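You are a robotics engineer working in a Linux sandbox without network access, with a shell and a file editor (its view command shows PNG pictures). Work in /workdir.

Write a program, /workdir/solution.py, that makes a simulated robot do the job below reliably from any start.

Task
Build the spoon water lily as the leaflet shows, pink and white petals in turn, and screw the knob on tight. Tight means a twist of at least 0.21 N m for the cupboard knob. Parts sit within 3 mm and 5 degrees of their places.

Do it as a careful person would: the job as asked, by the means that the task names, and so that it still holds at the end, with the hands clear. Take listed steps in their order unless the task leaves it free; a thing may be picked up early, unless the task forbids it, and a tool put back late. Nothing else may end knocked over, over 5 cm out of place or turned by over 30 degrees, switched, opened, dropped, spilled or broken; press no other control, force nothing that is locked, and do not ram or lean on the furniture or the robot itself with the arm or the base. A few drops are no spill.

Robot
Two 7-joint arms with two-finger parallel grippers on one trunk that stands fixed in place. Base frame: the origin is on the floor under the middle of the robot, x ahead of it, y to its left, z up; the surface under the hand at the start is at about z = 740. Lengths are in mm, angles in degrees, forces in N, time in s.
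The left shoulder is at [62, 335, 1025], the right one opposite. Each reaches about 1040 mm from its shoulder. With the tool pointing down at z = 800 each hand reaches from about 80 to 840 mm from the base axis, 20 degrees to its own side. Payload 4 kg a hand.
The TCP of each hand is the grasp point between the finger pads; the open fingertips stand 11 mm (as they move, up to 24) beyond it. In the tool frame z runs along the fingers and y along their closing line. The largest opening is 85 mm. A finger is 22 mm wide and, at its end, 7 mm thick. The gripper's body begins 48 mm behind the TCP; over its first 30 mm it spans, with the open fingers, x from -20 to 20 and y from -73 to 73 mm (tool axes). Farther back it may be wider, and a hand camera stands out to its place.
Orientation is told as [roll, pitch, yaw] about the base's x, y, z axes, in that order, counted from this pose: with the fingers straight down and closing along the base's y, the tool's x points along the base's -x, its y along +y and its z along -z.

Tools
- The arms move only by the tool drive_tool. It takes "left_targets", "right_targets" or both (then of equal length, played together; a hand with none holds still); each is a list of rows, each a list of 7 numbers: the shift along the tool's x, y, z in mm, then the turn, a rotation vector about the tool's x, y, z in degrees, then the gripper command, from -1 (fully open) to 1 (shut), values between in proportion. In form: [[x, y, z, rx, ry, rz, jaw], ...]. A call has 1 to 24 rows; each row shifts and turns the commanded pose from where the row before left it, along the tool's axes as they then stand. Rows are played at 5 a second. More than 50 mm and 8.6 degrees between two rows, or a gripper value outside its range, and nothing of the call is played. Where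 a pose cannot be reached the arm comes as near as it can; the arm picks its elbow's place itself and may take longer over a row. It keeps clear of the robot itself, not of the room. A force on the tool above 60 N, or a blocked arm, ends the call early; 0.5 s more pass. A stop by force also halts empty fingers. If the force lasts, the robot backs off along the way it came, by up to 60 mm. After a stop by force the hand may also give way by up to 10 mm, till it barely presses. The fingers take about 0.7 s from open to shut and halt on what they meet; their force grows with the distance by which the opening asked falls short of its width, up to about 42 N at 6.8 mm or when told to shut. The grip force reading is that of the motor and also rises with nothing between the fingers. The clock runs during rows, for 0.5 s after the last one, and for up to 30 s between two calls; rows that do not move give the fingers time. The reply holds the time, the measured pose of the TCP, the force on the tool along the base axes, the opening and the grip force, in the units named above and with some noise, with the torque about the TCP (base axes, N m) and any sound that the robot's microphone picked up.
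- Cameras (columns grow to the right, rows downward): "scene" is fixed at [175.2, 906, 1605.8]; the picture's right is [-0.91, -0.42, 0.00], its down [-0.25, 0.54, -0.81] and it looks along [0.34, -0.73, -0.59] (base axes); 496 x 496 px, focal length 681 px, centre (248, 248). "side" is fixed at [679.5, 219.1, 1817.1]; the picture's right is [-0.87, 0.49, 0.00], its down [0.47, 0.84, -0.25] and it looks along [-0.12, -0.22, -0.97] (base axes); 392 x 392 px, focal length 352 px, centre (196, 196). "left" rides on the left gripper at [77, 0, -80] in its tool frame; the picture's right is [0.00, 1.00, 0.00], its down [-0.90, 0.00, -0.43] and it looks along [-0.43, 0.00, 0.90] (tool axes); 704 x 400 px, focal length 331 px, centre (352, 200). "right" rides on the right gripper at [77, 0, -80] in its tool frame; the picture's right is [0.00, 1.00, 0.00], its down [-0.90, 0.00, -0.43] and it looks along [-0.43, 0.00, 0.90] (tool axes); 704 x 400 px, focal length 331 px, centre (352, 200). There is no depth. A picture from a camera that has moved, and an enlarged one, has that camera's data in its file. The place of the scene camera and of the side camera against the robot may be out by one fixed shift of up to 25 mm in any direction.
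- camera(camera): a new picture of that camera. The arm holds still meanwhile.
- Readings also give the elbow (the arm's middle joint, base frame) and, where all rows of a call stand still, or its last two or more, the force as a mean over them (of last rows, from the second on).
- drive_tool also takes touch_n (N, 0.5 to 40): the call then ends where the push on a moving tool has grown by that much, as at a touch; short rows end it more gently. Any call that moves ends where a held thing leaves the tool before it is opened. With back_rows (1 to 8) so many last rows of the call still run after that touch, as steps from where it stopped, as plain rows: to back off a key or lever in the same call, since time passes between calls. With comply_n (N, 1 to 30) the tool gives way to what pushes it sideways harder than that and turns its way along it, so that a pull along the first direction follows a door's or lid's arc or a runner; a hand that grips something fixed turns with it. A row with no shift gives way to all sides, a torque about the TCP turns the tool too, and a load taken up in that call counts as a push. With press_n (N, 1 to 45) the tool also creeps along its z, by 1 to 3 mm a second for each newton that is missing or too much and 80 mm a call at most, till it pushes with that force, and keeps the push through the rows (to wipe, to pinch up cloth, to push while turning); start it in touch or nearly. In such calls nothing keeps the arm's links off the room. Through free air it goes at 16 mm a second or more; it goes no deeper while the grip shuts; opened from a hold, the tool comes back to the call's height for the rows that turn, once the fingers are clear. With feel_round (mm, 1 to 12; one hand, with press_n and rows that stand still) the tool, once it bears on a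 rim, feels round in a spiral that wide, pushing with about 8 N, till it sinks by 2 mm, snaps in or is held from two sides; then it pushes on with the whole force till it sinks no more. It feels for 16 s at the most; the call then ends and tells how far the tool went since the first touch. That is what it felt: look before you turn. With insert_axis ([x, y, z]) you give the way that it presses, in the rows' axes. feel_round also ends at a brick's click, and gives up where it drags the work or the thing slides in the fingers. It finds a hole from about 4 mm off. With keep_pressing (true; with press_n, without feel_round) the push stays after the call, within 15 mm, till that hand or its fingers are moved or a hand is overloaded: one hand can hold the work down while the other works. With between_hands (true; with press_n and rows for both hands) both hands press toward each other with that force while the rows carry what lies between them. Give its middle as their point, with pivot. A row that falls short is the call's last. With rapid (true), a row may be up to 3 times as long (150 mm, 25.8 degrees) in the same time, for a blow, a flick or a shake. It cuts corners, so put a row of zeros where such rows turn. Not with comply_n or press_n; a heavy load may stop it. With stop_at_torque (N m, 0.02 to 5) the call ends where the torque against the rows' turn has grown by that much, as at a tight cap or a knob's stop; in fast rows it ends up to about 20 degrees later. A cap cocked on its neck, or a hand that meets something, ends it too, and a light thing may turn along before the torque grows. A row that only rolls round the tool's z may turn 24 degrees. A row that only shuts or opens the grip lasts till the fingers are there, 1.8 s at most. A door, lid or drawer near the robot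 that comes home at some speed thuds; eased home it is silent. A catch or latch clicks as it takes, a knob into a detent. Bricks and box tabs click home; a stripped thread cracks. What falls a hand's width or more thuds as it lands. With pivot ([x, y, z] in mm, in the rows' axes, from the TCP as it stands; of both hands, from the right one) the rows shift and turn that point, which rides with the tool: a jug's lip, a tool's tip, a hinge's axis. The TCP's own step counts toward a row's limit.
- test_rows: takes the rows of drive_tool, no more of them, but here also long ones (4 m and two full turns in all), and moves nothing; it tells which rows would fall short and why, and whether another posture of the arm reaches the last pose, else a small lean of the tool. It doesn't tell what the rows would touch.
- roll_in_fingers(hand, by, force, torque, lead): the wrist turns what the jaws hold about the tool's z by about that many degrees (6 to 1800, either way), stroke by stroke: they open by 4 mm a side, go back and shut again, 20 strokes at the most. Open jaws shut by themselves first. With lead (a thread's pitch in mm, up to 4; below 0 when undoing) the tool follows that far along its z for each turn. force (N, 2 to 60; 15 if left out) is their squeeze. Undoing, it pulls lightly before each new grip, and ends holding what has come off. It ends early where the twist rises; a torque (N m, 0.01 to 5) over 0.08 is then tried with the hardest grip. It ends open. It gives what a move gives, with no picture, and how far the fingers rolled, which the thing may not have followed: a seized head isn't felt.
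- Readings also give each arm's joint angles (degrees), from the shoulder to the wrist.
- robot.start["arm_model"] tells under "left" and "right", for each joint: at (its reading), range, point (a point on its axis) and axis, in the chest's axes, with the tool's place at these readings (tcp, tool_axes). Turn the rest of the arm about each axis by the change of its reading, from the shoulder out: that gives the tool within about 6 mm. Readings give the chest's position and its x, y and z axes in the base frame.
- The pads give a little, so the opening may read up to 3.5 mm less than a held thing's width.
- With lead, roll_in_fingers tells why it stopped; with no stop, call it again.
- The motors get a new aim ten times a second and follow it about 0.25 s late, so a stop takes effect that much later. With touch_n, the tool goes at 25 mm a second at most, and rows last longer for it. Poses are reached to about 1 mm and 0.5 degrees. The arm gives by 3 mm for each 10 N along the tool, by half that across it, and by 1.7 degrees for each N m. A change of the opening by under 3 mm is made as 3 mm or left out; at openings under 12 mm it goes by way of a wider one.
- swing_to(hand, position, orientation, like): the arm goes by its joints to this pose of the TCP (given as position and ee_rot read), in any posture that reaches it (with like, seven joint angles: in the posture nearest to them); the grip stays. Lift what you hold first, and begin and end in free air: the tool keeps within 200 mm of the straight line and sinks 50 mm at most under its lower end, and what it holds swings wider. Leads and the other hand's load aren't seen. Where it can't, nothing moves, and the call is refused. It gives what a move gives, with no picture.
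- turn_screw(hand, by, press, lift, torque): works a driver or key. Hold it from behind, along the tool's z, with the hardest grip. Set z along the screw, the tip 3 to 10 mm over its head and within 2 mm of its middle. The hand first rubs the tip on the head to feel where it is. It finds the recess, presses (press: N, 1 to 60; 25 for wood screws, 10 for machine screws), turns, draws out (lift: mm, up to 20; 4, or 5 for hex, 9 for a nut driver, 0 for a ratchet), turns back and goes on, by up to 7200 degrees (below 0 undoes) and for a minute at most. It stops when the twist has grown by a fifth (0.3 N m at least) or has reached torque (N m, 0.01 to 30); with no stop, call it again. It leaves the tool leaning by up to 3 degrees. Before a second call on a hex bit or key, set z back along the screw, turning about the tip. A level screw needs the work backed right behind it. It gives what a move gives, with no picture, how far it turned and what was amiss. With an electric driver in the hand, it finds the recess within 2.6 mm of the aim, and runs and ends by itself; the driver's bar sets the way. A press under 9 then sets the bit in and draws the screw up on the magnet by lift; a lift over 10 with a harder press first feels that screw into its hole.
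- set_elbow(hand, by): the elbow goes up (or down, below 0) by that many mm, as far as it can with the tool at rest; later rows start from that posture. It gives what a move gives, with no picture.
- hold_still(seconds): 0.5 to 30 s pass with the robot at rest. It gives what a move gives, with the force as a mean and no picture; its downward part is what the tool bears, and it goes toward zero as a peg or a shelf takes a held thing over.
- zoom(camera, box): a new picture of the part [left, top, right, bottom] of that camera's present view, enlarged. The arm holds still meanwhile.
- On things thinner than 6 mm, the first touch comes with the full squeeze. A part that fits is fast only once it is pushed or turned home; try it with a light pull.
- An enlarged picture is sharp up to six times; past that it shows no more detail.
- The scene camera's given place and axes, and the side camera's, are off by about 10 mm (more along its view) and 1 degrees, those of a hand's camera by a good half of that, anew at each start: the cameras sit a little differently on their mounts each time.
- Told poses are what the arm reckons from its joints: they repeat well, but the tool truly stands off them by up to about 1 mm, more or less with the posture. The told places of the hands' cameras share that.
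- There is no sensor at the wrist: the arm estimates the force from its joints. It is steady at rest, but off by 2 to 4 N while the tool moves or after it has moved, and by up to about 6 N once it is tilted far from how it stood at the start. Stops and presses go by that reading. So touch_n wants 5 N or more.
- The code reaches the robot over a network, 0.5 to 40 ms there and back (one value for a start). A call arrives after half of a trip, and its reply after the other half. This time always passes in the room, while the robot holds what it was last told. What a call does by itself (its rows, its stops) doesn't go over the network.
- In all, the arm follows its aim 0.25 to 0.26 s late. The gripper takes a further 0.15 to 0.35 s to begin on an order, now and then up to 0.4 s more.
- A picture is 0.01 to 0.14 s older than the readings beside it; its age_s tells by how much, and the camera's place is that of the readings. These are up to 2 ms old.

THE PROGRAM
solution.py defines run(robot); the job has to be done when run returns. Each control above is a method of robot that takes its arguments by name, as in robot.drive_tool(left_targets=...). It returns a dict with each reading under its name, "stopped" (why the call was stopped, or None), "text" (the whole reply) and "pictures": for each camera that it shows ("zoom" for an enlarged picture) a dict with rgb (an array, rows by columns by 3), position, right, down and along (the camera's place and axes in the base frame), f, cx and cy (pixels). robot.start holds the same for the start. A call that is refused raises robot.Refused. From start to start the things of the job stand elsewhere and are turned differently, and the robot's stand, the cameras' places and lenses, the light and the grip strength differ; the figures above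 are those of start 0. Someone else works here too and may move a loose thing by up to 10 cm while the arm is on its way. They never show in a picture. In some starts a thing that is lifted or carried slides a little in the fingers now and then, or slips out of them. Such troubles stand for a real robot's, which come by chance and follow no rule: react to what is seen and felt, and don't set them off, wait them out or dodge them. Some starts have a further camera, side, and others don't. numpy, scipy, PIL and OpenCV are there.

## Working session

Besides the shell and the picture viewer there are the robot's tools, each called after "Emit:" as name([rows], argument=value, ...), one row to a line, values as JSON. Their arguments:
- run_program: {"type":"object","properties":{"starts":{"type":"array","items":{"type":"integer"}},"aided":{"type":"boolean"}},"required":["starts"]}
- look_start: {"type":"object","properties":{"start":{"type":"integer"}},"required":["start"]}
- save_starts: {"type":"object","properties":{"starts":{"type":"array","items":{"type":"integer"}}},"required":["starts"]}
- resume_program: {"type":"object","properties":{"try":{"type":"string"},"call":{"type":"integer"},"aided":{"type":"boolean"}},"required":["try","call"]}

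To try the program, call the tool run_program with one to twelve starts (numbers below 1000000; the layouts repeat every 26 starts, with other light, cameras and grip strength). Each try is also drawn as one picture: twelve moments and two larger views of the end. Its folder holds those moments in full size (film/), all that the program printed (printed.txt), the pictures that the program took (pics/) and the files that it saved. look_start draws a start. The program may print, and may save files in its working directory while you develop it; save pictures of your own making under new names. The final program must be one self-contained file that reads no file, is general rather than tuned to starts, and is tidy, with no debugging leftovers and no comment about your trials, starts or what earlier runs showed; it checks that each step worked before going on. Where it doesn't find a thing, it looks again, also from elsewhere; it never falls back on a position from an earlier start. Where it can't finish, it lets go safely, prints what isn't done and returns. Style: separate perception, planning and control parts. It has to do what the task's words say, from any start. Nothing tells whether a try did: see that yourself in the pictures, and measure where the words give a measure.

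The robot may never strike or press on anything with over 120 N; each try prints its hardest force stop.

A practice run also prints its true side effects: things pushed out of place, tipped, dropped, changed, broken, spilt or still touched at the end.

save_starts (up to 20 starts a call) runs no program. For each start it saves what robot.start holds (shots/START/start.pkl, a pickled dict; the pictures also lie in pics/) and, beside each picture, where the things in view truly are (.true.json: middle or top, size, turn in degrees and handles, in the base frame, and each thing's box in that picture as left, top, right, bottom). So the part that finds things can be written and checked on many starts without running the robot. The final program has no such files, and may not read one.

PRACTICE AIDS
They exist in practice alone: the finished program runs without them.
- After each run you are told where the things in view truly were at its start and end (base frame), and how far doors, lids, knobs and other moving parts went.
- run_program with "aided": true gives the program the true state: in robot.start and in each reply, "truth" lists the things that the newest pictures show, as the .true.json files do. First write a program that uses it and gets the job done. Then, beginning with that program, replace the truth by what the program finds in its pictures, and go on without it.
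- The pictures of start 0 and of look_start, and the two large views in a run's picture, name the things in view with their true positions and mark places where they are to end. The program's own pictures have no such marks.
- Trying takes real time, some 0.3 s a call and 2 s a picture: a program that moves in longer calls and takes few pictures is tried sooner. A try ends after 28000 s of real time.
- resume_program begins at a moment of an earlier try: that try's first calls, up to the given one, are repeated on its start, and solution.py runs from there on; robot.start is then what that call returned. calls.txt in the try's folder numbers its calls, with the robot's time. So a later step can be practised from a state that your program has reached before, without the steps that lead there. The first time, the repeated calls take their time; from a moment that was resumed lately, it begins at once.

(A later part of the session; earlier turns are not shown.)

```bash
cd /workdir; cat src/d_find.py src/d_world.py
```

```text
# ======================================================================================
# Perception: finding the things on the table
# ======================================================================================

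@dataclass
class Looks:
    """How a kind of thing shows from above and how it may lie."""
    count: int
    contrast: tuple             # the mix of light, red and yellow in which it stands out
    outline: tuple              # length and breadth
    red: tuple                  # its tones against the table's: least and most
    yellow: tuple
    turns: tuple = (0,)         # the turns against its outline that are worth a try
    rests: tuple = ((0, 0),)    # pitch, and height over the table


FOUND = 0.5                     # the least score of a fit that counts as a find
SPOON_WAYS = (0, -20, 20, 180, 160, 200), ((25, 0), (5, 15), (193.5, 0))
LOOKS = {
    "stand": Looks(1, (-0.5, 0, -1), (119, 119), (-0.35, 0.1), (-0.7, -0.08)),
    "long rack": Looks(1, (-0.2, 0, -1), (80, 230), (-0.3, 0.1), (-0.6, -0.05), (0, -4, 4)),
    "short rack": Looks(1, (-0.2, 0, -1), (80, 146), (-0.3, 0.1), (-0.6, -0.05), (0, -4, 4)),
    "tin": Looks(1, (0, -1, 0), (112, 112), (-2.0, -0.25), (-0.6, 0.4), (0, 6, 12)),
    "large hub": Looks(1, (0, 2.5, 1.5), (76, 76), (0.03, 0.45), (-0.1, 0.5), (0, 11, 22, 34)),
    "small hub": Looks(1, (0, 2.5, 1.5), (56, 56), (0.03, 0.45), (-0.1, 0.5), (0, 15, 30, 45)),
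    "disc": Looks(1, (0, 0, 1), (52, 52), (-0.2, 0.25), (0.15, 3.0)),
    "knob": Looks(1, (0, 0.8, 0.6), (32, 32), (0.1, 1.5), (0.1, 3.0), (0, 15, 30)),
    "pink spoon": Looks(4, (0, 1.3, -0.7), (55, 38), (0.12, 1.0), (-0.6, -0.05), *SPOON_WAYS),
    "white spoon": Looks(4, (0.5, 0, -1.6), (55, 38), (-0.25, 0.06), (-0.6, -0.05), *SPOON_WAYS),
    "teaspoon": Looks(6, (0, 0.4, -0.8), (41, 28), (0.0, 0.9), (-1.8, -0.35), *SPOON_WAYS),
}


@dataclass(eq=False)
class Thing:
    kind: str
    pose: np.ndarray
    score: float = 0.0

    @property
    def solid(self):
        return SHAPES[self.kind]

    @property
    def points(self):
        return place(self.pose, self.solid.points)

    @property
    def middle(self):
        return place(self.pose, self.solid.middle)

    @property
    def centre(self):
        return place(self.pose, centre_of(self.kind))


def gap_between(thing, pose):
    """How far the points of a thing are, at the most, from where this pose puts them."""
    return np.linalg.norm(place(pose, thing.solid.points) - thing.points, axis=1).max()


class Grid:
    """Square cells over the table."""

    def __init__(self, low, high, cell):
        self.low, self.cell = np.array(low, float), cell
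        self.shape = tuple(np.ceil((high - self.low) / cell).astype(int))

    def points(self, z):
        cells = np.indices(self.shape).transpose(1, 2, 0)
        return np.dstack([self.low + (cells + 0.5) * self.cell, np.full(self.shape, z)])

    def cells(self, points):
        return np.clip(((points[..., :2] - self.low) / self.cell).astype(int), 0, np.array(self.shape) - 1)


class TopView:
    """The tones that some views show, redrawn as from straight above."""

    CELL = 2.0

    def __init__(self, views, z=TABLE + 12):
        rim = np.vstack([view.at_height(corners(*zip((0, 0), view.size), [0])[:, :2], z) for view in views])
        low, high = np.clip([rim.min(0)[:2], rim.max(0)[:2]], *ROOM)
        self.points = Grid(low, high + 4 * self.CELL, self.CELL).points(z)
        total, count = 0.0, 0
        for view in views:
            seen = view.overlooks(self.points)
            total, count = total + (view.tones(self.points) - view.table_tones) * seen[..., None], count + seen
        self.tones = (total / np.maximum(count, 1)[..., None]).astype(np.float32)
        self.seen = cv2.erode((count > 0).astype(np.uint8), np.ones((5, 5), np.uint8))

    def match(self, contrast, line, angles, blur):
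        """The best places and turns for a line that has more of the contrast on its left."""
        blur /= self.CELL
        slopes = np.stack(np.gradient(cv2.GaussianBlur(self.tones @ np.float32(contrast), (0, 0), blur)))
        slopes *= self.seen / np.sqrt((slopes ** 2).sum(0) + (0.035 / blur) ** 2)
        responses = []
        for angle in angles:
            turned = place(turn(Z, angle), line) / self.CELL
            spots, index = along_segments(turned[:-1], turned[1:], 0.5)
            inward = np.cross(Z, unit(np.diff(turned, axis=0)))[index] / len(index)
            reach = int(np.abs(spots).max()) + 2
            kernels = np.zeros((2 * reach + 1, 2 * reach + 1, 3), np.float32)
            np.add.at(kernels, tuple((spots[:, :2].round().astype(int) + reach).T), inward)
            responses.append(sum(cv2.filter2D(slopes[k], -1, kernels[..., k], borderType=cv2.BORDER_CONSTANT)
                                 for k in (0, 1)))
        best, which = np.max(responses, axis=0), np.argmax(responses, axis=0)
        peaks = np.argwhere((best == cv2.dilate(best, np.ones((21, 21), np.uint8))) & (best > 0.4))
        peaks = sorted(map(tuple, peaks), key=lambda cell: -best[cell])
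        return [(self.points[cell], angles[which[cell]]) for cell in peaks]

    def spot(self, kind):
        looks = LOOKS[kind]
        if "rack" in kind:
            line, angles = corners([-1, 1], [-1, 1], [0])[[0, 2, 3, 1, 0]], range(0, 180, 5)
        else:
            line, angles = ring(1, 0)[[*range(32), 0]], range(0, 180, 15 if "spoon" in kind else 180)
        return self.match(looks.contrast, line * [*looks.outline, 0] / 2, angles, min(looks.outline) / 18)


def hub_for(kind):
    return "small hub" if kind == "teaspoon" else "large hub"


def centre_of(kind):
    """The point of a thing that lies in the middle of its outline."""
    solid = SHAPES[kind]
    return solid.bowl[:3, 3] if isinstance(solid, Spoon) else solid.middle * [1, 1, 0] + 12 * Z


def lying_poses(kind, view, point, angle):
    """The ways in which a thing may lie so that the view shows it at that point."""
    looks, solid = LOOKS[kind], SHAPES[kind]
    poses = []
    for (pitch, height), extra in itertools.product(looks.rests, looks.turns):
        pose = turn(Z, angle + extra) @ turn(Y, pitch)
        pose = shift(0, 0, TABLE + height - place(pose, solid.points)[:, 2].min()) @ pose
        centre = place(pose, centre_of(kind))
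        poses.append(shift(view.at_height(view.project(point), centre[2]) - centre) @ pose)
    return poses


def has_colour(kind, pose, view):
    looks = LOOKS[kind]
    inside = ring(1, 0, 16) * [*looks.outline, 0] * 0.3 + centre_of(kind)
    _, red, yellow = np.median(view.tones(place(pose, inside)[None])[0], axis=0) - view.table_tones
    return looks.red[0] < red < looks.red[1] and looks.yellow[0] < yellow < looks.yellow[1]


def as_obstacles(things):
    return [(thing.solid, thing.pose) for thing in things]


def height_over_table(kind, pose):
    return place(pose, SHAPES[kind].points)[:, 2].min() - TABLE


def settled(kind, pose):
    """The pose of a lying thing, freed of what can only be an error of measurement."""
    if "spoon" not in kind and tilt_of(pose) < 8:
        pose = shift(pose[:3, 3]) @ turn(Z, heading(pose[:, 0]))
    return raised(pose, max(-height_over_table(kind, pose), 0))


def lying_slack(kind, doubt):
    """How far off a lying thing may be: spoons can lie askew, all else lies flat."""
    return doubt * np.array([1, 1, 1, 1.2, 1.5, 2] if "spoon" in kind else [2, 2, 0.4, 0.15, 0.15, 2])


def fit_lying(kind, guesses, views, blurs, others):
    """The likeliest way in which a loose thing lies: not in the table, and rather upright than not."""
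    def doubt(pose):
        return 0.005 * max(-3 - height_over_table(kind, pose), 0) + 0.04 * (tilt_of(pose) > 90)

    blurs = (SHAPES[kind].radius / 11, *blurs)
    fit = best_fit(SHAPES[kind], guesses, views, lying_slack(kind, 4), blurs, as_obstacles(others), doubt=doubt)
    return Thing(kind, settled(kind, fit.pose), fit.score)


def refit_lying(thing, seen_in, views, blurs, others):
    """The same for a thing that one view has shown at about its place."""
    guesses = lying_poses(thing.kind, seen_in, thing.centre, heading(thing.pose[:, 0]))
    return fit_lying(thing.kind, guesses + [thing.pose], views, blurs, others)


def stands_in_line(thing, point, view):
    back = inverse(thing.pose)
    return thing.solid.hides(place(back, [point - 30 * unit(view.eye - point)]), place(back, view.eye))[0]


def sightings(view, kinds, known):
    """Loose things of these kinds in a view, other than the known things."""
    top, found = TopView([view]), []
    for kind in kinds:
        covers = [thing for thing in known if "rack" not in thing.kind or "rack" in kind]
        spots = ((point, angle) for point, angle in top.spot(kind)
                 if not any(stands_in_line(thing, point, view) for thing in covers))
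        guesses = (lying_poses(kind, view, *spot) for spot in spots)
        likely = (poses for poses in guesses if has_colour(kind, poses[0], view))
        found += [fit_lying(kind, poses, [view], (2, 1.2, 0.8, 0.5), covers)
                  for poses in itertools.islice(likely, LOOKS[kind].count + 1)]
    return [(thing, view) for thing in found if thing.score > FOUND]


def same_place(a, b):
    """Whether two sightings must be of one thing."""
    if ("rack" in a.kind) != ("rack" in b.kind):
        return False
    return np.linalg.norm((a.centre - b.centre)[:2]) < 0.35 * (LOOKS[a.kind].outline[1] + LOOKS[b.kind].outline[1])


def merged(found, views, known):
    """The best sightings, as many of each kind as are still missing, fitted to all views at once."""
    chosen = []
    for thing, view in sorted(found, key=lambda sighting: -sighting[0].score):
        have = known + [other for other, _ in chosen]
        if (sum(other.kind == thing.kind for other in have) < LOOKS[thing.kind].count
                and not any(same_place(thing, other) for other, _ in chosen)):
            chosen.append((thing, view))
    return [refit_lying(thing, view, [view for view in views if view.frames(thing.points).any()], (2.5, 1.5, 1),
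                        known + [other for other, _ in chosen if other is not thing]) for thing, view in chosen]


def find_leaflet(views):
    edge = np.array([[0.0, 210, 0], [0, -210, 0]])
    guesses = [shift(*point[:2], TABLE) @ turn(Z, angle) @ shift(0, aside, 0)
               for point, angle in TopView(views).match((0, 0, -1), edge, range(-40, 41, 2), 3)[:8]
               for aside in (-30, 0, 30)]
    fit = guesses and best_fit(SHAPES["leaflet"], guesses, views, [15, 30, 3, 0.5, 2, 4], (10, 5, 3, 2))
    return [Thing("leaflet", fit.pose, fit.score)] if fit and fit.score > FOUND else []


def largest_patch(mask):
    _, labels, stats, _ = cv2.connectedComponentsWithStats(mask.astype(np.uint8))
    return labels == 1 + stats[1:, cv2.CC_STAT_AREA].argmax()


def opened(mask, size):
    return cv2.morphologyEx(mask.astype(np.uint8), cv2.MORPH_OPEN, np.ones((size, size), np.uint8)) > 0


class Ground:
    """The bare table, and how high walls and unknown things may stand on it."""

    TALLEST, WALL = 200, 1000
    SURELY_FREE = (790, 560)    # till it is measured, the hands keep to this space before the robot

    def __init__(self):
        self.grid = Grid(*ROOM, 5.0)
        inside = (np.abs(self.grid.points(0)[..., :2]) < self.SURELY_FREE).all(2)
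        self.heights, self.edges = np.where(inside, 0, self.WALL).astype(np.float32), None

    def measure(self, views, things):
        points = self.grid.points(TABLE)
        bare = largest_patch(opened(self.seen_bare(views, points), 3))
        self.edges = ConvexHull(points[bare][:, :2]).equations
        beyond = self.beyond_edges(points)
        doubtful = ~bare & (beyond.max(2) < -15)
        doubtful[doubtful] = np.any([view.shows(points[doubtful], as_obstacles(things), 8.0) for view in views], axis=0)
        unknown = opened(doubtful, 3)
        self.heights[:] = 0
        for height in range(10, self.TALLEST + 1, 10):
            self.heights[unknown] = height
            unknown &= ~self.seen_bare(views, points + height * Z)
        self.heights[(beyond[..., self.edges[:, 2] < -450] > 0).any(2)] = self.WALL

    def explain(self, thing):
        """What stood unknown at the place of a newly found thing was that thing."""
        near = np.linalg.norm((self.grid.points(0) - thing.middle)[..., :2], axis=2) < thing.solid.radius + 25
        self.heights[near & (self.heights < self.WALL)] = 0

    def beyond_edges(self, points):
        return points[..., :2] @ self.edges[:, :2].T + self.edges[:, 2]

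    def well_inside(self, points):
        return self.beyond_edges(points).max(-1) < -130

    @staticmethod
    def seen_bare(views, points):
        """Whether in some view the line of sight through each point ends on the table."""
        bare = np.zeros(points.shape[:2], bool)
        for view in views:
            light, red, yellow = (view.tones(points) - view.table_tones).transpose(2, 0, 1)
            wooden = (np.abs(red) < 0.1) & (-0.12 < yellow) & (yellow < 0.22) & (light > -1.2)
            bare |= view.overlooks(points) & wooden
        return bare


# ======================================================================================
# Perception: what is known of the table
# ======================================================================================

class World:
    """The loose things, the lily as far as it is built, and what else stands in the way."""

    def __init__(self):
        self.fixed, self.loose, self.lily, self.ground = [], [], [], Ground()
        self.held = None        # the thing in the fingers, in the tool's frame

    @property
    def things(self):
        return self.fixed + self.loose + self.lily

    @property
    def crown(self):
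        """The topmost of the parts on the rod."""
        return [thing for thing in self.lily if "spoon" not in thing.kind][-1]

    def others(self, *things):
        return [thing for thing in self.things if thing not in things]

    def lying(self, *kinds):
        return [thing for thing in self.loose if thing.kind in kinds]

    def built(self, *kinds):
        return [thing for thing in self.lily if thing.kind in kinds]

    def missing(self):
        known = [thing.kind for thing in [*self.things, self.held] if thing]
        return [kind for kind, looks in LOOKS.items() if known.count(kind) < looks.count]

    def survey(self, views):
        """Takes in views that cover the whole table."""
        self.fixed = find_leaflet(views) or self.fixed
        self.review(views)
        self.ground.measure(views, self.things)

    def review(self, views):
        """Follows the things in new views: forgets those that have left, and adds those newly seen."""
        if self.lily and self.seen_at(self.crown, views) is None:
            self.follow_lily(views)
        for thing in list(self.loose):
            pose = self.seen_at(thing, views)
            if pose is None:
                self.loose.remove(thing)
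            elif gap_between(thing, pose) > 4:
                thing.pose = settled(thing.kind, pose)
        kinds = self.missing()
        if kinds:
            found = [sighting for view in views for sighting in sightings(view, kinds, self.things)]
            for thing in merged(found, views, self.things):
                self.loose.append(thing)
                self.ground.explain(thing)

    def seen_at(self, thing, views):
        """A thing's pose as far as the views tell, or None if it is no longer at its place."""
        others = as_obstacles(self.others(thing))
        views = [view for view in views if view.shows(thing.points, others).mean() > 0.8]
        if not views:
            return thing.pose
        fit = fit_solid(thing.solid, thing.pose, views, lying_slack(thing.kind, 1.5), (2, 1.2, 0.9), others, 2.0)
        return fit.pose if fit.score > 0.4 and gap_between(thing, fit.pose) < 7 else None

    def follow_lily(self, views, load=()):
        """Looks for the lily round its last place; returns whether it is found."""
        crown = self.crown
        spots = [spot for spot, _ in TopView(views, crown.centre[2]).spot(crown.kind)
                 if np.linalg.norm(spot - crown.centre) < 140]
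        guesses = [shift(spot - crown.centre) @ crown.pose @ turn(Z, angle - LOOKS[crown.kind].turns[-1] / 2)
                   for spot in spots[:3] for angle in LOOKS[crown.kind].turns]
        fit = best_fit(crown.solid, [crown.pose, *guesses], views, lying_slack(crown.kind, 4), (5, 2, 1.2, 0.8),
                       [*as_obstacles(self.others(*self.lily)), *load])
        if fit.score > FOUND:
            self.move_lily(crown, fit.pose)
        return fit.score > FOUND

    def move_lily(self, part, pose):
        """The lily follows one of its parts to a new place; a hub's petals also turn with it."""
        turned = pose @ inverse(part.pose)
        moved = shift((pose - part.pose)[:3, 3])
        for thing in self.lily:
            rides = thing is part or ("spoon" in thing.kind and hub_for(thing.kind) == part.kind)
            thing.pose = (turned if rides else moved) @ thing.pose
```

```bash
cd /workdir; cat src/e_arm.py src/f_plan.py
```

```text
# ======================================================================================
# Planning: the arms' postures
# ======================================================================================

class Arm:
    """The kinematics of one arm, for many postures at once."""

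    ELBOW_TWISTS = (0.0, -15.0, 15.0, -30.0, 30.0, -50.0, 50.0)
    MARGINS = np.array([8.0, 8.0, 8.0, 5.0, 8.0, 4.0, 5.0])
    LEAST_ELBOW_BEND, LEAST_WRIST_BEND = 20.0, 12.0

    def __init__(self, start, hand):
        model = start["arm_model"][hand]
        chest = frame(np.array(start["chest axes"]).T, start["chest position"])
        self.points, self.axes = place(chest, model["point"]), unit(np.array(model["axis"]) @ chest[:3, :3].T)
        self.tool = chest @ frame(np.array(model["tool_axes"]).T, model["tcp"])
        tool, points, axes, _ = self.forward(-np.array([model["at"]]))
        self.tool, self.points, self.axes = tool[0], points[0], axes[0]
        self.low, self.high = np.array(model["range"]).T + [self.MARGINS, -self.MARGINS]
        self.low[3], self.low[5] = self.LEAST_ELBOW_BEND, self.LEAST_WRIST_BEND
        self.shoulder = self.points[1]
        self.wrist = place(inverse(self.tool), self.points[5])
        self.links = np.linalg.norm(self.points[[3, 5]] - self.points[[1, 3]], axis=1)

    def forward(self, postures, joints=7):
        """Tool poses, the joints' points and axes, and the turn that the first joints make."""
        moved = np.tile(np.eye(4), (len(postures), 1, 1))
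        points, axes = [], []
        for point, axis, angles in list(zip(self.points, self.axes, np.radians(postures).T))[:joints]:
            points.append(moved[:, :3, :3] @ point + moved[:, :3, 3])
            axes.append(moved[:, :3, :3] @ axis)
            cross = np.cross(np.eye(3), axis)
            angles = angles[:, None, None]
            moved[:, :3, :3] = moved[:, :3, :3] @ (np.eye(3) + np.sin(angles) * cross
                                                   + (1 - np.cos(angles)) * cross @ cross)
            moved[:, :3, 3] = points[-1] - moved[:, :3, :3] @ point
        return moved @ self.tool, np.stack(points, 1), np.stack(axes, 1), moved

    def solve(self, poses, twists):
        """Elbow-up postures for the poses with the third joint given; NaN where there is none."""
        wrists = poses[:, :3, :3] @ self.wrist + poses[:, :3, 3]
        reach = wrists - self.shoulder
        upper, fore = self.links
        bend = np.arccos(np.clip(((reach ** 2).sum(1) - upper ** 2 - fore ** 2) / (2 * upper * fore), -1, 0.98))
        lean = (np.arctan2(np.hypot(reach[:, 0], reach[:, 1]), reach[:, 2])
                - np.arctan2(fore * np.sin(bend), upper + fore * np.cos(bend)))
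        signs = np.sign(self.axes[:, 2])
        postures = np.zeros((len(poses), 7))
        postures[:, [0, 1, 3]] = np.degrees([signs[0] * np.arctan2(reach[:, 1], reach[:, 0]), lean, bend]).T
        postures[:, 2] = twists
        for _ in range(7):
            _, points, axes, moved = self.forward(postures, 4)
            wrist = moved[:, :3, :3] @ self.points[5] + moved[:, :3, 3]
            slopes = np.cross(axes, wrist[:, None] - points)[:, [0, 1, 3]]
            steps = np.linalg.solve(slopes @ slopes.transpose(0, 2, 1) + 25 * np.eye(3),
                                    slopes @ (wrists - wrist)[..., None])[..., 0]
            postures[:, [0, 1, 3]] += np.degrees(np.clip(steps, -0.4, 0.4))
        rest = moved[:, :3, :3].transpose(0, 2, 1) @ poses[:, :3, :3] @ self.tool[:3, :3].T
        postures[:, 4] = signs[4] * np.degrees(np.arctan2(rest[:, 1, 2], rest[:, 0, 2]))
        postures[:, 5] = np.degrees(np.arccos(np.clip(rest[:, 2, 2], -1, 1)))
        postures[:, 6] = signs[6] * np.degrees(np.arctan2(rest[:, 2, 1], -rest[:, 2, 0]))
        good = (np.linalg.norm(wrists - wrist, axis=1) < 1) & (self.room(postures) > 0).all(1)
        return np.where(good[:, None], postures, np.nan)

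    def room(self, postures):
        return np.minimum(postures - self.low, self.high - postures)

    def postures_along(self, paths):
        """For each short path of tool poses, the easiest postures that follow it, and their strain."""
        paths = np.array(paths)
        count, length, twists = len(paths), paths.shape[1], len(self.ELBOW_TWISTS)
        found = self.solve(np.repeat(paths, twists, axis=0).reshape(-1, 4, 4),
                           np.tile(np.repeat(self.ELBOW_TWISTS, length), count)).reshape(count, twists, length, 7)
        strain = (np.maximum(1 - self.room(found) / 15, 0) ** 2).sum(3).max(2) + np.abs(found[:, :, 0, 2]) / 50
        jumps = np.abs(np.diff(found, axis=2)).max((2, 3), initial=0)
        strain = np.where(jumps < 60, np.nan_to_num(strain, nan=np.inf), np.inf)
        best = strain.argmin(1)
        return found[np.arange(count), best], strain[np.arange(count), best]


# ======================================================================================
# Planning: room for the hand
# ======================================================================================

def surface_points(piece, spacing):
    points = [piece.points]
    for a, b, c in piece.points[ConvexHull(piece.points).simplices]:
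        count = int(np.linalg.norm([a - b, b - c, c - a], axis=1).max() / spacing) + 1
        u, v = np.nonzero(np.add.outer(range(count + 1), range(count + 1)) <= count)
        points.append(a + np.outer(u / count, b - a) + np.outer(v / count, c - a))
    points = np.vstack(points)
    return points[np.unique((points / spacing).round(), axis=0, return_index=True)[1]]


@functools.cache
def hand_points(opening, coarse=False):
    """Points all over the hand; they lie closest at the fingertips."""
    points = []
    for piece in fingers_solid(opening).pieces + HAND_BODY.pieces:
        spacing = 20.0 if coarse else np.interp(piece.middle[2], [-200, -40, 0], [10, 6, 2.5])
        points += [piece.points, surface_points(piece, spacing)]
    return np.vstack(points).astype(np.float32)


def forearm_points(joints):
    """Points under the forearm, for each set of joint places."""
    axis = np.linspace(joints[:, 3], joints[:, 5], 4, axis=1)
    return (axis[:, :, None] + corners([-30, 30], [-30, 30], [-40])).reshape(len(joints), -1, 3)


MAP = Grid(*ROOM, 1.0)


@functools.lru_cache(maxsize=200)
def relief(kind, pose):
    """The height of a thing over the cells that it covers: a window of the map for each piece."""
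    pose, windows = np.reshape(pose, (4, 4)), []
    for piece in SHAPES[kind].pieces:
        points = place(pose, piece.points)
        first, last = MAP.cells(points.min(0)), MAP.cells(points.max(0)) + 1
        cells = Grid(MAP.low + first, MAP.low + last, 1.0).points(0.0)
        planes = piece.planes @ inverse(pose)
        upward = np.where(np.abs(planes[:, 2]) < 1e-6, 1e-6, planes[:, 2])
        levels = -(cells @ planes[:, :3].T + planes[:, 3]) / upward
        top, bottom = levels[..., upward > 0].min(2), levels[..., upward < 0].max(2)
        windows.append((tuple(map(slice, first, last)), np.where(top > bottom, top - TABLE, 0)))
    return windows


class Heights:
    """How high things stand over each cell of the table. A hand that is clear of these heights
    can go straight up."""

    NONE, TIGHT, FAIR, ROOMY, WIDE = (0, -0.5), (1, 0.8), (3, 2.0), (7, 4.0), (30, 20.0)  # margins: aside, above
    CROWDING = ((ROOMY, 0.0), (FAIR, 0.4), (TIGHT, 1.2), (NONE, 8.0))

    def __init__(self, ground, things):
        self.top = cv2.resize(ground.heights, MAP.shape[::-1], interpolation=cv2.INTER_NEAREST)
        for thing in things:
            for window, heights in relief(thing.kind, tuple(thing.pose.flat)):
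                np.maximum(self.top[window], heights, out=self.top[window])
        self.grown = {}

    def with_margin(self, margin):
        if margin not in self.grown:
            sideways, upward = margin
            shape = cv2.MORPH_ELLIPSE if 1 < sideways < 5 else cv2.MORPH_RECT
            top = cv2.dilate(self.top, cv2.getStructuringElement(shape, (2 * sideways + 1,) * 2))
            self.grown[margin] = TABLE + np.where(top > 0, top + upward, 1.0)
        return self.grown[margin]

    def clears(self, points, margin):
        """Whether all points along the last but one axis are free."""
        cells = MAP.cells(points)
        return (points[..., 2] > self.with_margin(margin)[cells[..., 0], cells[..., 1]]).all(-1)

    def crowding(self, tools, points):
        """For each tool pose: 0 with room to spare, more with less room, and inf with none."""
        costs = []
        for tool in np.asarray(tools, np.float32):
            placed = points @ tool[:3, :3].T + tool[:3, 3]
            costs.append(next((cost for margin, cost in self.CROWDING if self.clears(placed, margin)), np.inf))
        return np.array(costs, float)


# ======================================================================================
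# Planning: ways to hold the parts, and their seats
# ======================================================================================

@dataclass(eq=False)
class Grasp:
    tool: np.ndarray            # in the thing's frame
    width: float
    opening: float              # on the way in
    cost: float
    firm: bool = True           # good for building the part in
    axial: bool = False         # the fingers slide on along their own length, not from above

    def backed(self, tool, distance):
        return tool @ shift(0, 0, -distance) if self.axial else raised(tool, distance)


def pinch(point, width, pitch, past, roll=0.0):
    """Both tool poses that close along y with the fingertips some way past a point."""
    lean = shift(point) @ turn(X, roll) @ turn(Y, pitch)
    return [lean @ turn(Z, side) @ TOOL_DOWN @ shift(0, 0, past - fingertip(width)) for side in (0, 180)]


def spoon_grasps(spoon):
    """By the stem for the slot; only to move a spoon, also askew, by the bend, the tang or the bowl."""
    width, (length, breadth) = spoon.width, spoon.bowl_size
    usual, opening, grasps = 0.85 * width - 1, width + 8, []
    for along, pitch, roll in itertools.product(usual + np.array([-2, 0, 1.5, 3.5, 6]), range(-60, 61, 5),
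                                                (0, -15, 15, -30, 30)):
        firm = roll == 0 and -30 <= pitch <= 45
        if firm or (along == usual and pitch % 10 == 0):
            cost = abs(pitch - 5) / 50 + abs(along - usual) / 15 + abs(roll) / 12
            grasps += [Grasp(tool, width, opening, cost, firm)
                       for tool in pinch(place(spoon.stem, along * X), width, pitch, 3.5, roll)]
    for along, pitch, roll in itertools.product((-5, 0), range(-70, 61, 10), (0, -20, 20)):
        grasps += [Grasp(tool, width, opening, 0.4 + abs(pitch) / 100 + abs(roll) / 12, False)
                   for tool in pinch(place(spoon.stem, along * X), width, pitch, 5.0, roll)]
    for pitch in range(130, 300, 5):
        grasps += [Grasp(tool, width, opening, 0.5, False) for tool in pinch(8 * Z, width, pitch, 4.0)]
    pads = surface_points(Convex(corners([-11, 11], [-width, width], fingertip(width) - np.array([0, 40]))), 2.0)
    grasps = [grasp for grasp in grasps if spoon.pieces[-1].distance(place(grasp.tool, pads)).min() > -0.3]
    for pitch in range(-45, 30, 10):
        grasps += [Grasp(tool, breadth, breadth + 8, 2.5 + abs(pitch + 15) / 30, False)
                   for tool in pinch(place(spoon.bowl, -0.06 * length * X), breadth, pitch, 5.0)]
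    return grasps


def round_grasps(width, depth, turns, firm_lean=30):
    """Across a round part, with the lowest corner of the pads at about that depth."""
    grasps = []
    for angle, lean in itertools.product(turns, range(-40, 41, 10)):
        aside = np.clip(lean / 4, -6, 6)
        point = (depth + (11 - abs(aside)) * abs(np.sin(np.radians(lean)))) * Z
        tool = turn(Z, angle) @ pinch(point, width, lean, 0.0)[0] @ shift(aside, 0, 0)
        grasps.append(Grasp(tool, width, width + 12, abs(lean) / 40, abs(lean) <= firm_lean))
    return grasps


def tin_grasps():
    """By the sloping wall."""
    return [Grasp(turn(Z, angle) @ shift(50.4, 0, 9.0) @ turn(Y, 33.0) @ TOOL_DOWN @ turn(Z, side)
                  @ shift(0, 0, -fingertip(9)), 4.0, 12.0, 0.0, axial=True)
            for angle in range(0, 360, 18) for side in (-90, 90)]


@functools.cache
def grasps_of(kind):
    if "spoon" in kind:
        return spoon_grasps(SHAPES[kind])
    around = range(0, 360, 30)
    return {"tin": tin_grasps,
            "large hub": lambda: round_grasps(30, 23, around, 20),
            "small hub": lambda: round_grasps(24, 29, around),
            "disc": lambda: round_grasps(52, 4.5, around, 20),
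            "knob": lambda: round_grasps(31, 10, np.arange(22.5, 360, 45), 0),
            "stand": lambda: round_grasps(6, ROD_TOP - 45, around)}[kind]()


@dataclass(eq=False)
class Seat:
    """Where a part is to end; it comes straight down to there from some height."""
    pose: np.ndarray
    rise: float
    entry: float = 0.0          # the height at which it begins to go in
    base: Thing = None          # the thing that takes it
    slot: int = None
    cost: float = 0.0


STEPS = (["tin"], ["large hub"], ["pink spoon", "white spoon"], ["small hub"], ["teaspoon"], ["disc"], ["knob"])
PARTS = sum(STEPS, [])
STACK = {"tin": 22.0, "large hub": 24.0, "small hub": 56.0, "disc": 89.7, "knob": 109.0}
SLOT_DEPTHS = {"large hub": 16.0, "small hub": 14.3}


def slot_seat(hub, slot):
    depth = SLOT_DEPTHS[hub.kind]
    return Seat(hub.pose @ hub.solid.slots[slot] @ shift(0, 0, -depth), 40.0, depth, hub, slot)


def slot_of(spoon, hub):
    return int(np.argmin([np.linalg.norm((hub.pose @ slot - spoon.pose)[:3, 3]) for slot in hub.solid.slots]))


def seats_for(kind, world):
    """The places in the lily that may take a part now."""
    if "spoon" in kind:
        hub, = world.built(hub_for(kind))
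        taken = {slot_of(spoon, hub): spoon.kind for spoon in world.lily
                 if "spoon" in spoon.kind and hub_for(spoon.kind) == hub.kind}
        return [slot_seat(hub, slot) for slot in range(len(hub.solid.slots)) if slot not in taken and (
            kind == "teaspoon" or all(((slot - other) % 2 == 0) == (kind == its) for other, its in taken.items()))]
    stand, = world.built("stand")
    first = 0.0
    if kind == "small hub":
        hub, = world.built("large hub")
        first = heading((hub.pose @ hub.solid.slots[slot_of(world.built("white spoon")[0], hub)])[:, 0])
    entry = ROD_TOP - STACK[kind]
    return [Seat(shift(stand.pose[:3, 3] + STACK[kind] * Z) @ turn(Z, first + angle), entry + 12, entry, stand)
            for angle in range(0, 360, 30)]


# ======================================================================================
# Planning: which hand takes which part, and where it puts it
# ======================================================================================

PARKED = {"left": np.array([300.0, 430, 1020]), "right": np.array([300.0, -430, 1020])}


@dataclass
class Pick:
    hand: str
    thing: Thing
    grasp: Grasp
    seats: list                 # where the thing is wanted
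    direct: bool                # or else it is first put down somewhere better
    cost: float


class Planner:
    """Costs are small numbers for easy moves, and inf for what can't be done."""

    STEEPEST, DETOUR = 64.0, 6.0

    def __init__(self, world, arms):
        self.world, self.arms = world, arms
        self.failures = {hand: [] for hand in arms}     # tool poses at which something went wrong

    def heights(self, *without):
        return Heights(self.world.ground, self.world.others(*without))

    def final_heights(self, *without):
        """The same, with the lily as large as it will be."""
        return Heights(self.world.ground, [*self.world.others(*without), Thing("finished lily", self.world.lily[0].pose)])

    def reach(self, hand, paths, heights):
        """Postures along short paths of the tool, and their strain."""
        arm = self.arms[hand]
        postures, strain = arm.postures_along(paths)
        joints = arm.forward(np.nan_to_num(postures[:, -1]))[1]
        ends = np.stack([joints[:, 5], np.asarray(paths)[:, -1, :3, 3]], 1)
        other = PARKED["left" if hand == "right" else "right"]
        free = (heights.clears(forearm_points(joints), Heights.WIDE)
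                & (np.linalg.norm((ends - other)[..., :2], axis=2) > 230).all(1))
        return postures, np.where(free, strain, np.inf)

    def descents(self, tools, openings, rise, heights, rolls=(0,), hands=None):
        """The cost, for each hand and tool pose, of coming straight down to it and rolling there."""
        tools, openings = np.asarray(tools), np.broadcast_to(openings, len(tools))
        costs = np.full((len(self.arms), len(tools)), np.inf)
        upright = np.flatnonzero(-tools[:, 2, 2] > np.cos(np.radians(self.STEEPEST)))
        paths = np.stack([shift(0, 0, rise) @ tools @ turn(Z, rolls[0])] + [tools @ turn(Z, roll) for roll in rolls], 1)
        for row, hand in enumerate(self.arms):
            if len(upright) and hand in (hands or self.arms):
                costs[row, upright] = self.reach(hand, paths[upright], heights)[1]
            for failure in self.failures[hand]:
                costs[row] += np.linalg.norm((tools - failure) / [1, 1, 1, 40], axis=(1, 2)) < 0.4
        for k in np.flatnonzero(np.isfinite(costs).any(0)):
            lean = angle_between(tools[k, :3, 2], -Z)
            costs[:, k] += heights.crowding(paths[k, 1:], hand_points(round(openings[k]))).max() + (lean / 70) ** 4
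        return costs

    def pick_costs(self, thing, grasps, heights):
        """By hand and grasp."""
        pose = settled(thing.kind, thing.pose)
        tools, openings = [pose @ grasp.tool for grasp in grasps], [grasp.opening for grasp in grasps]
        return self.descents(tools, openings, 35.0, heights) + [grasp.cost for grasp in grasps]

    def seat_costs(self, kind, grasps, seats, heights, hands=None):
        """By hand, grasp and seat."""
        tools = [seat.pose @ grasp.tool for grasp in grasps for seat in seats]
        openings = np.repeat([grasp.width for grasp in grasps], len(seats))
        rolls = (-45, 0, 45) if kind == "knob" and seats[0].base else (0,)
        costs = self.descents(tools, openings, seats[0].rise, heights, rolls, hands)
        return costs.reshape(len(self.arms), len(grasps), len(seats)) + [seat.cost for seat in seats]

    def best_seat(self, hand, load, width, seats):
        """The easiest of these seats for a thing as it is held, if it can be brought to any."""
        costs = self.seat_costs(load.kind, [Grasp(inverse(load.pose), width, width, 0.0)], seats, self.heights(), [hand])
        return seats[costs.min(0).argmin()] if np.isfinite(costs.min()) else None

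    def pick_cost(self, hand, thing, grasp):
        return self.pick_costs(thing, [grasp], self.heights(thing))[list(self.arms).index(hand), 0]

    def clearing_pick(self):
        """A way to move a part aside that the petals would hem in; or None."""
        for thing in self.world.loose:
            if thing.kind in PARTS and np.linalg.norm(thing.middle - self.world.lily[0].middle) < 200:
                grasps = [grasp for grasp in grasps_of(thing.kind) if grasp.firm]
                now, then = (self.pick_costs(thing, grasps, heights(thing)).min()
                             for heights in (self.heights, self.final_heights))
                pick = (then > now + 0.8 or then > 3) and self.detour(thing, [])
                if pick:
                    return pick
        return None

    def next_pick(self, kinds, busy):
        """The best part of these kinds to take next, so that the later ones can be placed as well."""
        things = self.world.lying(*kinds)
        grasps = [grasp for grasp in grasps_of(kinds[0]) if grasp.firm]
        allowed = {kind: seats_for(kind, self.world) for kind in kinds}
        seats = list({(seat.slot if seat.slot is not None else seat): seat
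                      for kind in kinds for seat in allowed[kind]}.values())
        placing = self.seat_costs(kinds[0], grasps, seats, self.heights())
        change = np.array([0.0 if hand == busy else 0.3 for hand in self.arms])[:, None]
        totals = np.array([(self.pick_costs(thing, grasps, self.heights(thing)) + change)[..., None] + placing
                           for thing in things])
        direct = totals.min((1, 2))
        costs = np.minimum(direct, np.minimum(placing.min((0, 1)), 100) + self.DETOUR)
        pairs = self.assignment(things, seats, allowed, costs)
        for row, column in sorted(pairs, key=lambda pair: costs[pair]):
            if direct[row, column] == costs[row, column]:
                hand, grasp = np.unravel_index(totals[row, ..., column].argmin(), placing.shape[:2])
                return Pick(list(self.arms)[hand], things[row], grasps[grasp], [seats[column]], True, costs[row, column])
            wanted = [seats[column]] if seats[column].slot is not None else seats
            pick = self.detour(things[row], wanted)
            if pick:
                return pick
        return None

    @staticmethod
    def assignment(things, seats, allowed, costs):
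        """Pairs of a part and a seat. Petals of two colours may begin at the even or the odd slots."""
        options = []
        for parity in (0, 1):
            fitting = np.array([[seat.slot is None or (
                seat.slot in [other.slot for other in allowed[thing.kind]]
                and (len(allowed) == 1 or (seat.slot % 2 == parity) == (thing.kind == "pink spoon")))
                for seat in seats] for thing in things])
            table = np.where(fitting, costs, 1e4)
            pairs = list(zip(*linear_sum_assignment(table)))
            options.append((sum(table[pair] for pair in pairs), [pair for pair in pairs if fitting[pair]]))
        return min(options)[1]

    def free_spots(self, radius, heights, count=4):
        """Bare places of the table that both hands reach well."""
        room = cv2.distanceTransform((heights.top == 0).astype(np.uint8), cv2.DIST_L2, 5)[::10, ::10]
        points = Grid(*ROOM, 10.0).points(TABLE) - [4.5, 4.5, 0]
        merit = np.minimum(room, radius + 60) - 0.2 * np.linalg.norm(points[..., :2] - [480, 0], axis=2)
        merit[(room < radius + 10) | ~self.world.ground.well_inside(points)] = -np.inf
        spots = []
        while len(spots) < count and np.isfinite(merit.max()):
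            spots.append(points[np.unravel_index(merit.argmax(), merit.shape)])
            merit[np.linalg.norm(points - spots[-1], axis=2) < 110] = -np.inf
        return spots

    def resting_seats(self, kind, wanted, moved=None):
        """Ways to put a part down from which a hand can then bring it to a wanted seat."""
        grasps = [grasp for grasp in grasps_of(kind) if grasp.firm]
        placing = self.seat_costs(kind, grasps, wanted, self.heights(moved)).min(2) if wanted else np.zeros((2, len(grasps)))
        useful = np.unique(np.argsort(placing + [grasp.cost for grasp in grasps], axis=1)[:, :12])
        pitches = (25, 5, 50, 72, 88) if "spoon" in kind else (0,)
        heights, seats = self.final_heights(moved), []
        for spot, angle in itertools.product(self.free_spots(SHAPES[kind].radius, heights), range(0, 360, 45)):
            poses = [turn(Z, angle) @ turn(Y, pitch) for pitch in pitches]
            poses = [shift(*(spot - place(pose, SHAPES[kind].middle))[:2], -height_over_table(kind, pose)) @ pose
                     for pose in poses]
            onward = (self.pick_costs(Thing(kind, poses[0]), [grasps[k] for k in useful], heights) + placing[:, useful]).min()
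            seats += [Seat(pose, 35.0, cost=onward + abs(pitch - pitches[0]) / 20)
                      for pose, pitch in zip(poses, pitches)]
        return seats

    def detour(self, thing, wanted):
        """The best way to take a part that can't be brought to its seat as it lies."""
        grasps, heights = grasps_of(thing.kind), self.heights(thing)
        picking = self.pick_costs(thing, grasps, heights)
        rests = self.resting_seats(thing.kind, wanted, thing) if np.isfinite(picking.min()) else []
        picks = []
        for row, hand in enumerate(self.arms):
            best = [k for k in np.argsort(picking[row]) if np.isfinite(picking[row, k])]
            for first in range(0, len(best) if rests else 0, 10):
                some = best[first:first + 10]
                costs = picking[row, some] + self.seat_costs(thing.kind, [grasps[k] for k in some], rests, heights,
                                                             [hand])[row].min(1)
                if np.isfinite(costs.min()):
                    picks.append(Pick(hand, thing, grasps[some[costs.argmin()]], wanted, False, costs.min()))
                    break
        return min(picks, key=lambda pick: pick.cost, default=None)
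```

```bash
cd /workdir; cat src/f_route.py src/g_hand.py src/i_job.py
```

```text
# ======================================================================================
# Planning: ways through the free air
# ======================================================================================

def camera_pose(eye, target, top):
    """Looking from the eye at the target, with the picture's top toward that side."""
    along = unit(np.array(target, float) - eye)
    right = unit(np.cross(along, top))
    return frame(np.c_[right, np.cross(along, right), along], eye)


def looking_down(point, height, yaw, aside=0.0, up=15.0):
    """The tool's pose with its camera straight over a point, which shows off the picture's middle."""
    return shift(point + height * Z) @ turn(Z, yaw) @ turn(X, 180 - up) @ turn(Y, aside) @ inverse(CAMERA_MOUNT)


class Router:
    """Ways for one hand. Its body is given by points in the tool's frame, a held thing's included."""

    CRUISE = TABLE + 135
    LIFT = np.array([0, -1.0, 0, 0, 0, 0, 0])
    FOLD = np.array([0, -1.0, 0, 1.5, 0, -0.5, 0])
    LONGEST_SWING = np.array([45, 45, 45, 45, 45, 45, 150])

    def __init__(self, arm, body, heights):
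        self.arm, self.body, self.heights = arm, body, heights

    def line_is_free(self, first, last, margin):
        count = int(np.linalg.norm((last - first)[:3, 3]) / 8) + 1
        return all(self.heights.clears(place(blend(first, last, k / count), self.body), margin)
                   for k in range(1, count + 1))

    def overhead(self, path):
        """The pose at cruising height that leads straight to a path, and the posture there; or None."""
        tool = path[0]
        rise = max(self.CRUISE - place(tool, self.body)[:, 2].min(), 0)
        inward = unit((self.arm.shoulder - tool[:3, 3]) * [1, 1, 0])
        tops = [shift(share * rise * (Z + slant * inward)) @ tool
                for share, slant in ((1, 0), (1, 0.2), (1, 0.5), (0.6, 0), (0.6, 0.5), (0.3, 0))]
        postures, strain = self.arm.postures_along([[top, *path] for top in tops])
        for k in np.argsort(strain + 0.5 * np.arange(len(tops))):
            if np.isfinite(strain[k]) and (k == 0 or self.line_is_free(tool, tops[k], Heights.TIGHT)):
                return tops[k], postures[k, 0]
        return None

    def swing_is_free(self, postures, margin):
        between = np.vstack([np.linspace(a, b, int(np.abs(b - a).max() / 2) + 2)
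                             for a, b in zip(postures, postures[1:])])
        tools, joints, _, _ = self.arm.forward(between)
        bodies = self.body @ tools[:, :3, :3].transpose(0, 2, 1) + tools[:, None, :3, 3]
        floor = min(self.CRUISE, *bodies[[0, -1], :, 2].min(1)) - 12
        return (bodies[..., 2].min() > floor and self.heights.clears(bodies, margin).all()
                and self.heights.clears(forearm_points(joints), margin).all())

    def swings(self, first, last):
        """The postures through which the arm gets from one posture to another; or None."""
        detours = [[]] + [[first + size * way, last + size * way]
                          for size in (6, 12, 20, 30) for way in (self.LIFT, self.FOLD)]
        for margin, detour in itertools.product((Heights.WIDE, Heights.ROOMY, Heights.NONE), detours):
            postures = [first, *detour, last]
            if all((self.arm.room(posture) > -4).all() for posture in detour) and self.swing_is_free(postures, margin):
                return [posture for a, b in zip(postures, postures[1:])
                        for posture in np.linspace(a, b, int((np.abs(b - a) / self.LONGEST_SWING).max()) + 2)[1:]]
        return None

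    def nearest(self, tools, posture, costs=0.0):
        """Of some poses in the free air the best one that the arm reaches, weighing in the way there; or None."""
        postures, strain = self.arm.postures_along(np.array(tools)[:, None])
        costs = costs + strain / 3 + np.nan_to_num(np.abs(postures[:, 0] - posture).max(1)) / 400
        for k in np.argsort(costs):
            if np.isfinite(costs[k]) and self.heights.clears(place(tools[k], self.body), Heights.ROOMY):
                return tools[k]
        return None


# ======================================================================================
# Control: one hand's moves, grip and camera
# ======================================================================================

class Setback(Exception):
    """A step has not worked; the job may go on after a new look."""


def expect(condition, otherwise):
    if not condition:
        raise Setback(otherwise)


class Hand:
    """One arm of the robot, as it last reported itself."""

    def __init__(self, robot, name, readings):
        self.robot, self.name, self.readings = robot, name, readings
        self.arm = Arm(robot.start, name)
        self.mount, self.side = CAMERA_MOUNT, np.sign(PARKED[name][1])
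        self.jaw = 1 - 2 * min(self.opening / WIDEST, 1)
        self.lens = robot.start["pictures"][name]

    def reading(self, what):
        return self.readings[f"{self.name}_{what}"]

    @property
    def pose(self):
        return pose_from_reading(self.reading("position"), self.reading("ee_rot"))

    @property
    def posture(self):
        return np.array(self.reading("joint angles"))

    @property
    def opening(self):
        return float(self.reading("width"))

    @property
    def force(self):
        return np.array(self.reading("force"))

    @property
    def twist(self):
        """The torque that the tool bears about its own axis."""
        return float(self.pose[:3, 2] @ self.reading("ft_torque"))

    def call(self, control, **arguments):
        reply = getattr(self.robot, control)(**arguments)
        self.readings.update(reply)
        return reply

    def play(self, rows, **options):
        """Plays rows of six numbers with the present grip; returns why they were stopped, if so."""
        rows = [[*map(float, row), self.jaw] for row in rows]
        for first in range(0, len(rows), 24):
            reply = self.call("drive_tool", **{f"{self.name}_targets": rows[first:first + 24]}, **options)
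            if reply["stopped"]:
                return reply["stopped"]
        return None

    def line(self, target, pace=30.0, still=0, **options):
        """Moves the tool straight to a pose, by at most pace mm a row, then rests some rows."""
        way = inverse(self.pose) @ target
        count = int(max(np.linalg.norm(way[:3, 3]) / pace, np.linalg.norm(rotation_vector(way)) / 7)) + 1
        stations = [blend(np.eye(4), way, k / count) for k in range(count + 1)]
        steps = [inverse(a) @ b for a, b in zip(stations, stations[1:])]
        return self.play([[*step[:3, 3], *rotation_vector(step)] for step in steps] + [[0] * 6] * still, **options)

    def settle(self, target, point=(0, 0, 0), tolerance=0.4):
        """Corrects the tool's pose till a point that rides on it is where the target puts it."""
        for _ in range(5):
            miss = np.linalg.norm(place(self.pose, point) - place(target, point))
            if miss < tolerance and np.linalg.norm(rotation_vector(inverse(self.pose) @ target)) < 0.6:
                break
            self.line(blend(self.pose, target, 1.0 if miss > 2 else 0.75), pace=10, still=2)

    def move(self, target, **options):
        """A straight move that should meet nothing."""
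        if np.linalg.norm(target - self.pose) > 0.05:
            stopped = self.line(target, **options)
            expect(not stopped, f"a move was stopped: {stopped}")

    def swing(self, posture, target=None, halvings=3):
        """Goes by the joints to a posture, in shorter swings if need be."""
        target = self.arm.forward(posture[None])[0][0] if target is None else target
        position, orientation = reading_from_pose(target)
        try:
            stopped = self.call("swing_to", hand=self.name, position=position, orientation=orientation,
                                like=posture.tolist())["stopped"]
            expect(not stopped, f"a swing was stopped: {stopped}")
        except self.robot.Refused as refusal:
            expect(halvings, f"a swing was refused: {refusal}")
            self.swing((self.posture + posture) / 2, None, halvings - 1)
            self.swing(posture, target, halvings - 1)

    def rest(self, seconds=0.5):
        self.call("hold_still", seconds=seconds)

    def grip(self, opening):
        jaw = float(np.clip(1 - 2 * opening / WIDEST, -1, 1))
        if jaw != self.jaw:
            self.jaw = jaw
            self.play([[0] * 6])

    def roll(self, **arguments):
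        """Turns what is between the fingers stroke by stroke; returns why that stopped, if so."""
        stopped = self.call("roll_in_fingers", hand=self.name, **arguments)["stopped"]
        self.jaw = 1 - 2 * self.opening / WIDEST
        return stopped

    def view_from(self, picture, tool=None):
        return View(picture, self.pose if tool is None else tool, self.mount, fingers_solid(round(self.opening)))

    def look(self, points=None, margin=6.0):
        """A picture of the hand's camera, enlarged on the given points with a margin in mm."""
        self.rest()
        whole = self.view_from(self.lens)
        if points is not None:
            pixels = np.clip(whole.project(points), 0, whole.size)
            span = np.ptp(pixels, axis=0) + 2 * margin * whole.scale_at(np.mean(points, axis=0))
            size = whole.size * max((span / whole.size).max(), 1 / 6)
            if size[0] < 0.9 * whole.size[0]:
                first = np.clip((pixels.min(0) + pixels.max(0) - size) / 2, 0, whole.size - size)
                box = [*first.tolist(), *(first + size).tolist()]
                return self.view_from(self.robot.zoom(camera=self.name, box=box)["pictures"]["zoom"])
        return self.view_from(self.robot.camera(camera=self.name)["pictures"][self.name])

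    def look_sharply(self):
        """The whole picture of the hand's camera, put together from enlarged quarters."""
        self.rest()
        picture = self.robot.camera(camera=self.name)["pictures"][self.name]
        height, width = np.array(picture["rgb"].shape[:2]) // 2
        boxes = [np.array([left, top, left + width, top + height]).tolist() for top in (0, height) for left in (0, width)]
        tiles = [self.robot.zoom(camera=self.name, box=box)["pictures"]["zoom"] for box in boxes]
        return self.view_from(sharpened(picture, tiles))


# ======================================================================================
# The job
# ======================================================================================

class GiveUp(Exception):
    """The job can't be finished."""


class Job(Handler):
    """The leaflet's steps in their order."""

    STEPS = (["tin"], ["large hub"], ["pink spoon", "white spoon"], ["small hub"], ["teaspoon"], ["disc"], ["knob"])
    PATIENCE = 5                # tries for one part

    def lacking(self, kinds):
        return [kind for kind in kinds if len(self.world.built(kind)) < LOOKS[kind].count]

    def do(self):
        self.persist(self.begin)
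        for kinds in self.STEPS:
            while self.lacking(kinds):
                self.persist(self.add_part, self.lacking(kinds))
        self.persist(self.park)

    def persist(self, step, *arguments):
        for _ in range(self.PATIENCE):
            try:
                return step(*arguments)
            except Setback as setback:
                print(f"Trying again: {setback}.")
                self.recover()
        raise GiveUp("a step keeps failing")

    def recover(self):
        self.hand.rest(1.0)
        if self.aim is not None:
            self.planner.failures[self.hand.name].append(self.aim)
            self.aim = None
        if self.world.held and not self.is_holding():
            self.lost_at = place(self.hand.pose, self.world.held.centre) * [1, 1, 0] + (TABLE + 10) * Z
            self.world.held = None

    def find(self, kinds):
        """Makes sure that all parts of these kinds are known."""
        if self.lost_at is not None and self.world.missing():
            point, self.lost_at = self.lost_at, None
            self.look_over(point)
        if set(kinds) & set(self.world.missing()):
            self.survey()
        for kind in set(kinds) & set(self.world.missing()):
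            raise Setback(f"a {kind} is nowhere to be seen")

    def begin(self):
        self.find(["stand"])
        stand, = self.world.lying("stand")
        self.world.loose.remove(stand)
        self.world.lily.append(stand)

    def add_part(self, kinds):
        """Builds one part in, if need be by way of better places on the table."""
        for _ in range(4):
            if self.world.held:
                wanted, direct = seats_for(self.world.held.kind, self.world), self.grasp.firm
            else:
                self.find(kinds)
                pick = self.planner.next_pick(kinds, self.hand.name)
                if not pick:
                    raise GiveUp(f"no {kinds[0]} can be taken")
                self.take(pick)
                wanted, direct = pick.seats, pick.direct
            if direct and self.build_in(wanted):
                self.aim = None
                return
            self.put_down(wanted)
        raise Setback("a part has been moved about in vain")


def run(robot):
    job = Job(robot)
    try:
        job.do()
        print("The lily is built and its knob is tight.")
    except GiveUp as reason:
        print(f"Stopped: {reason}. Not built in: {', '.join(job.lacking(sum(job.STEPS, [])))}.")
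```

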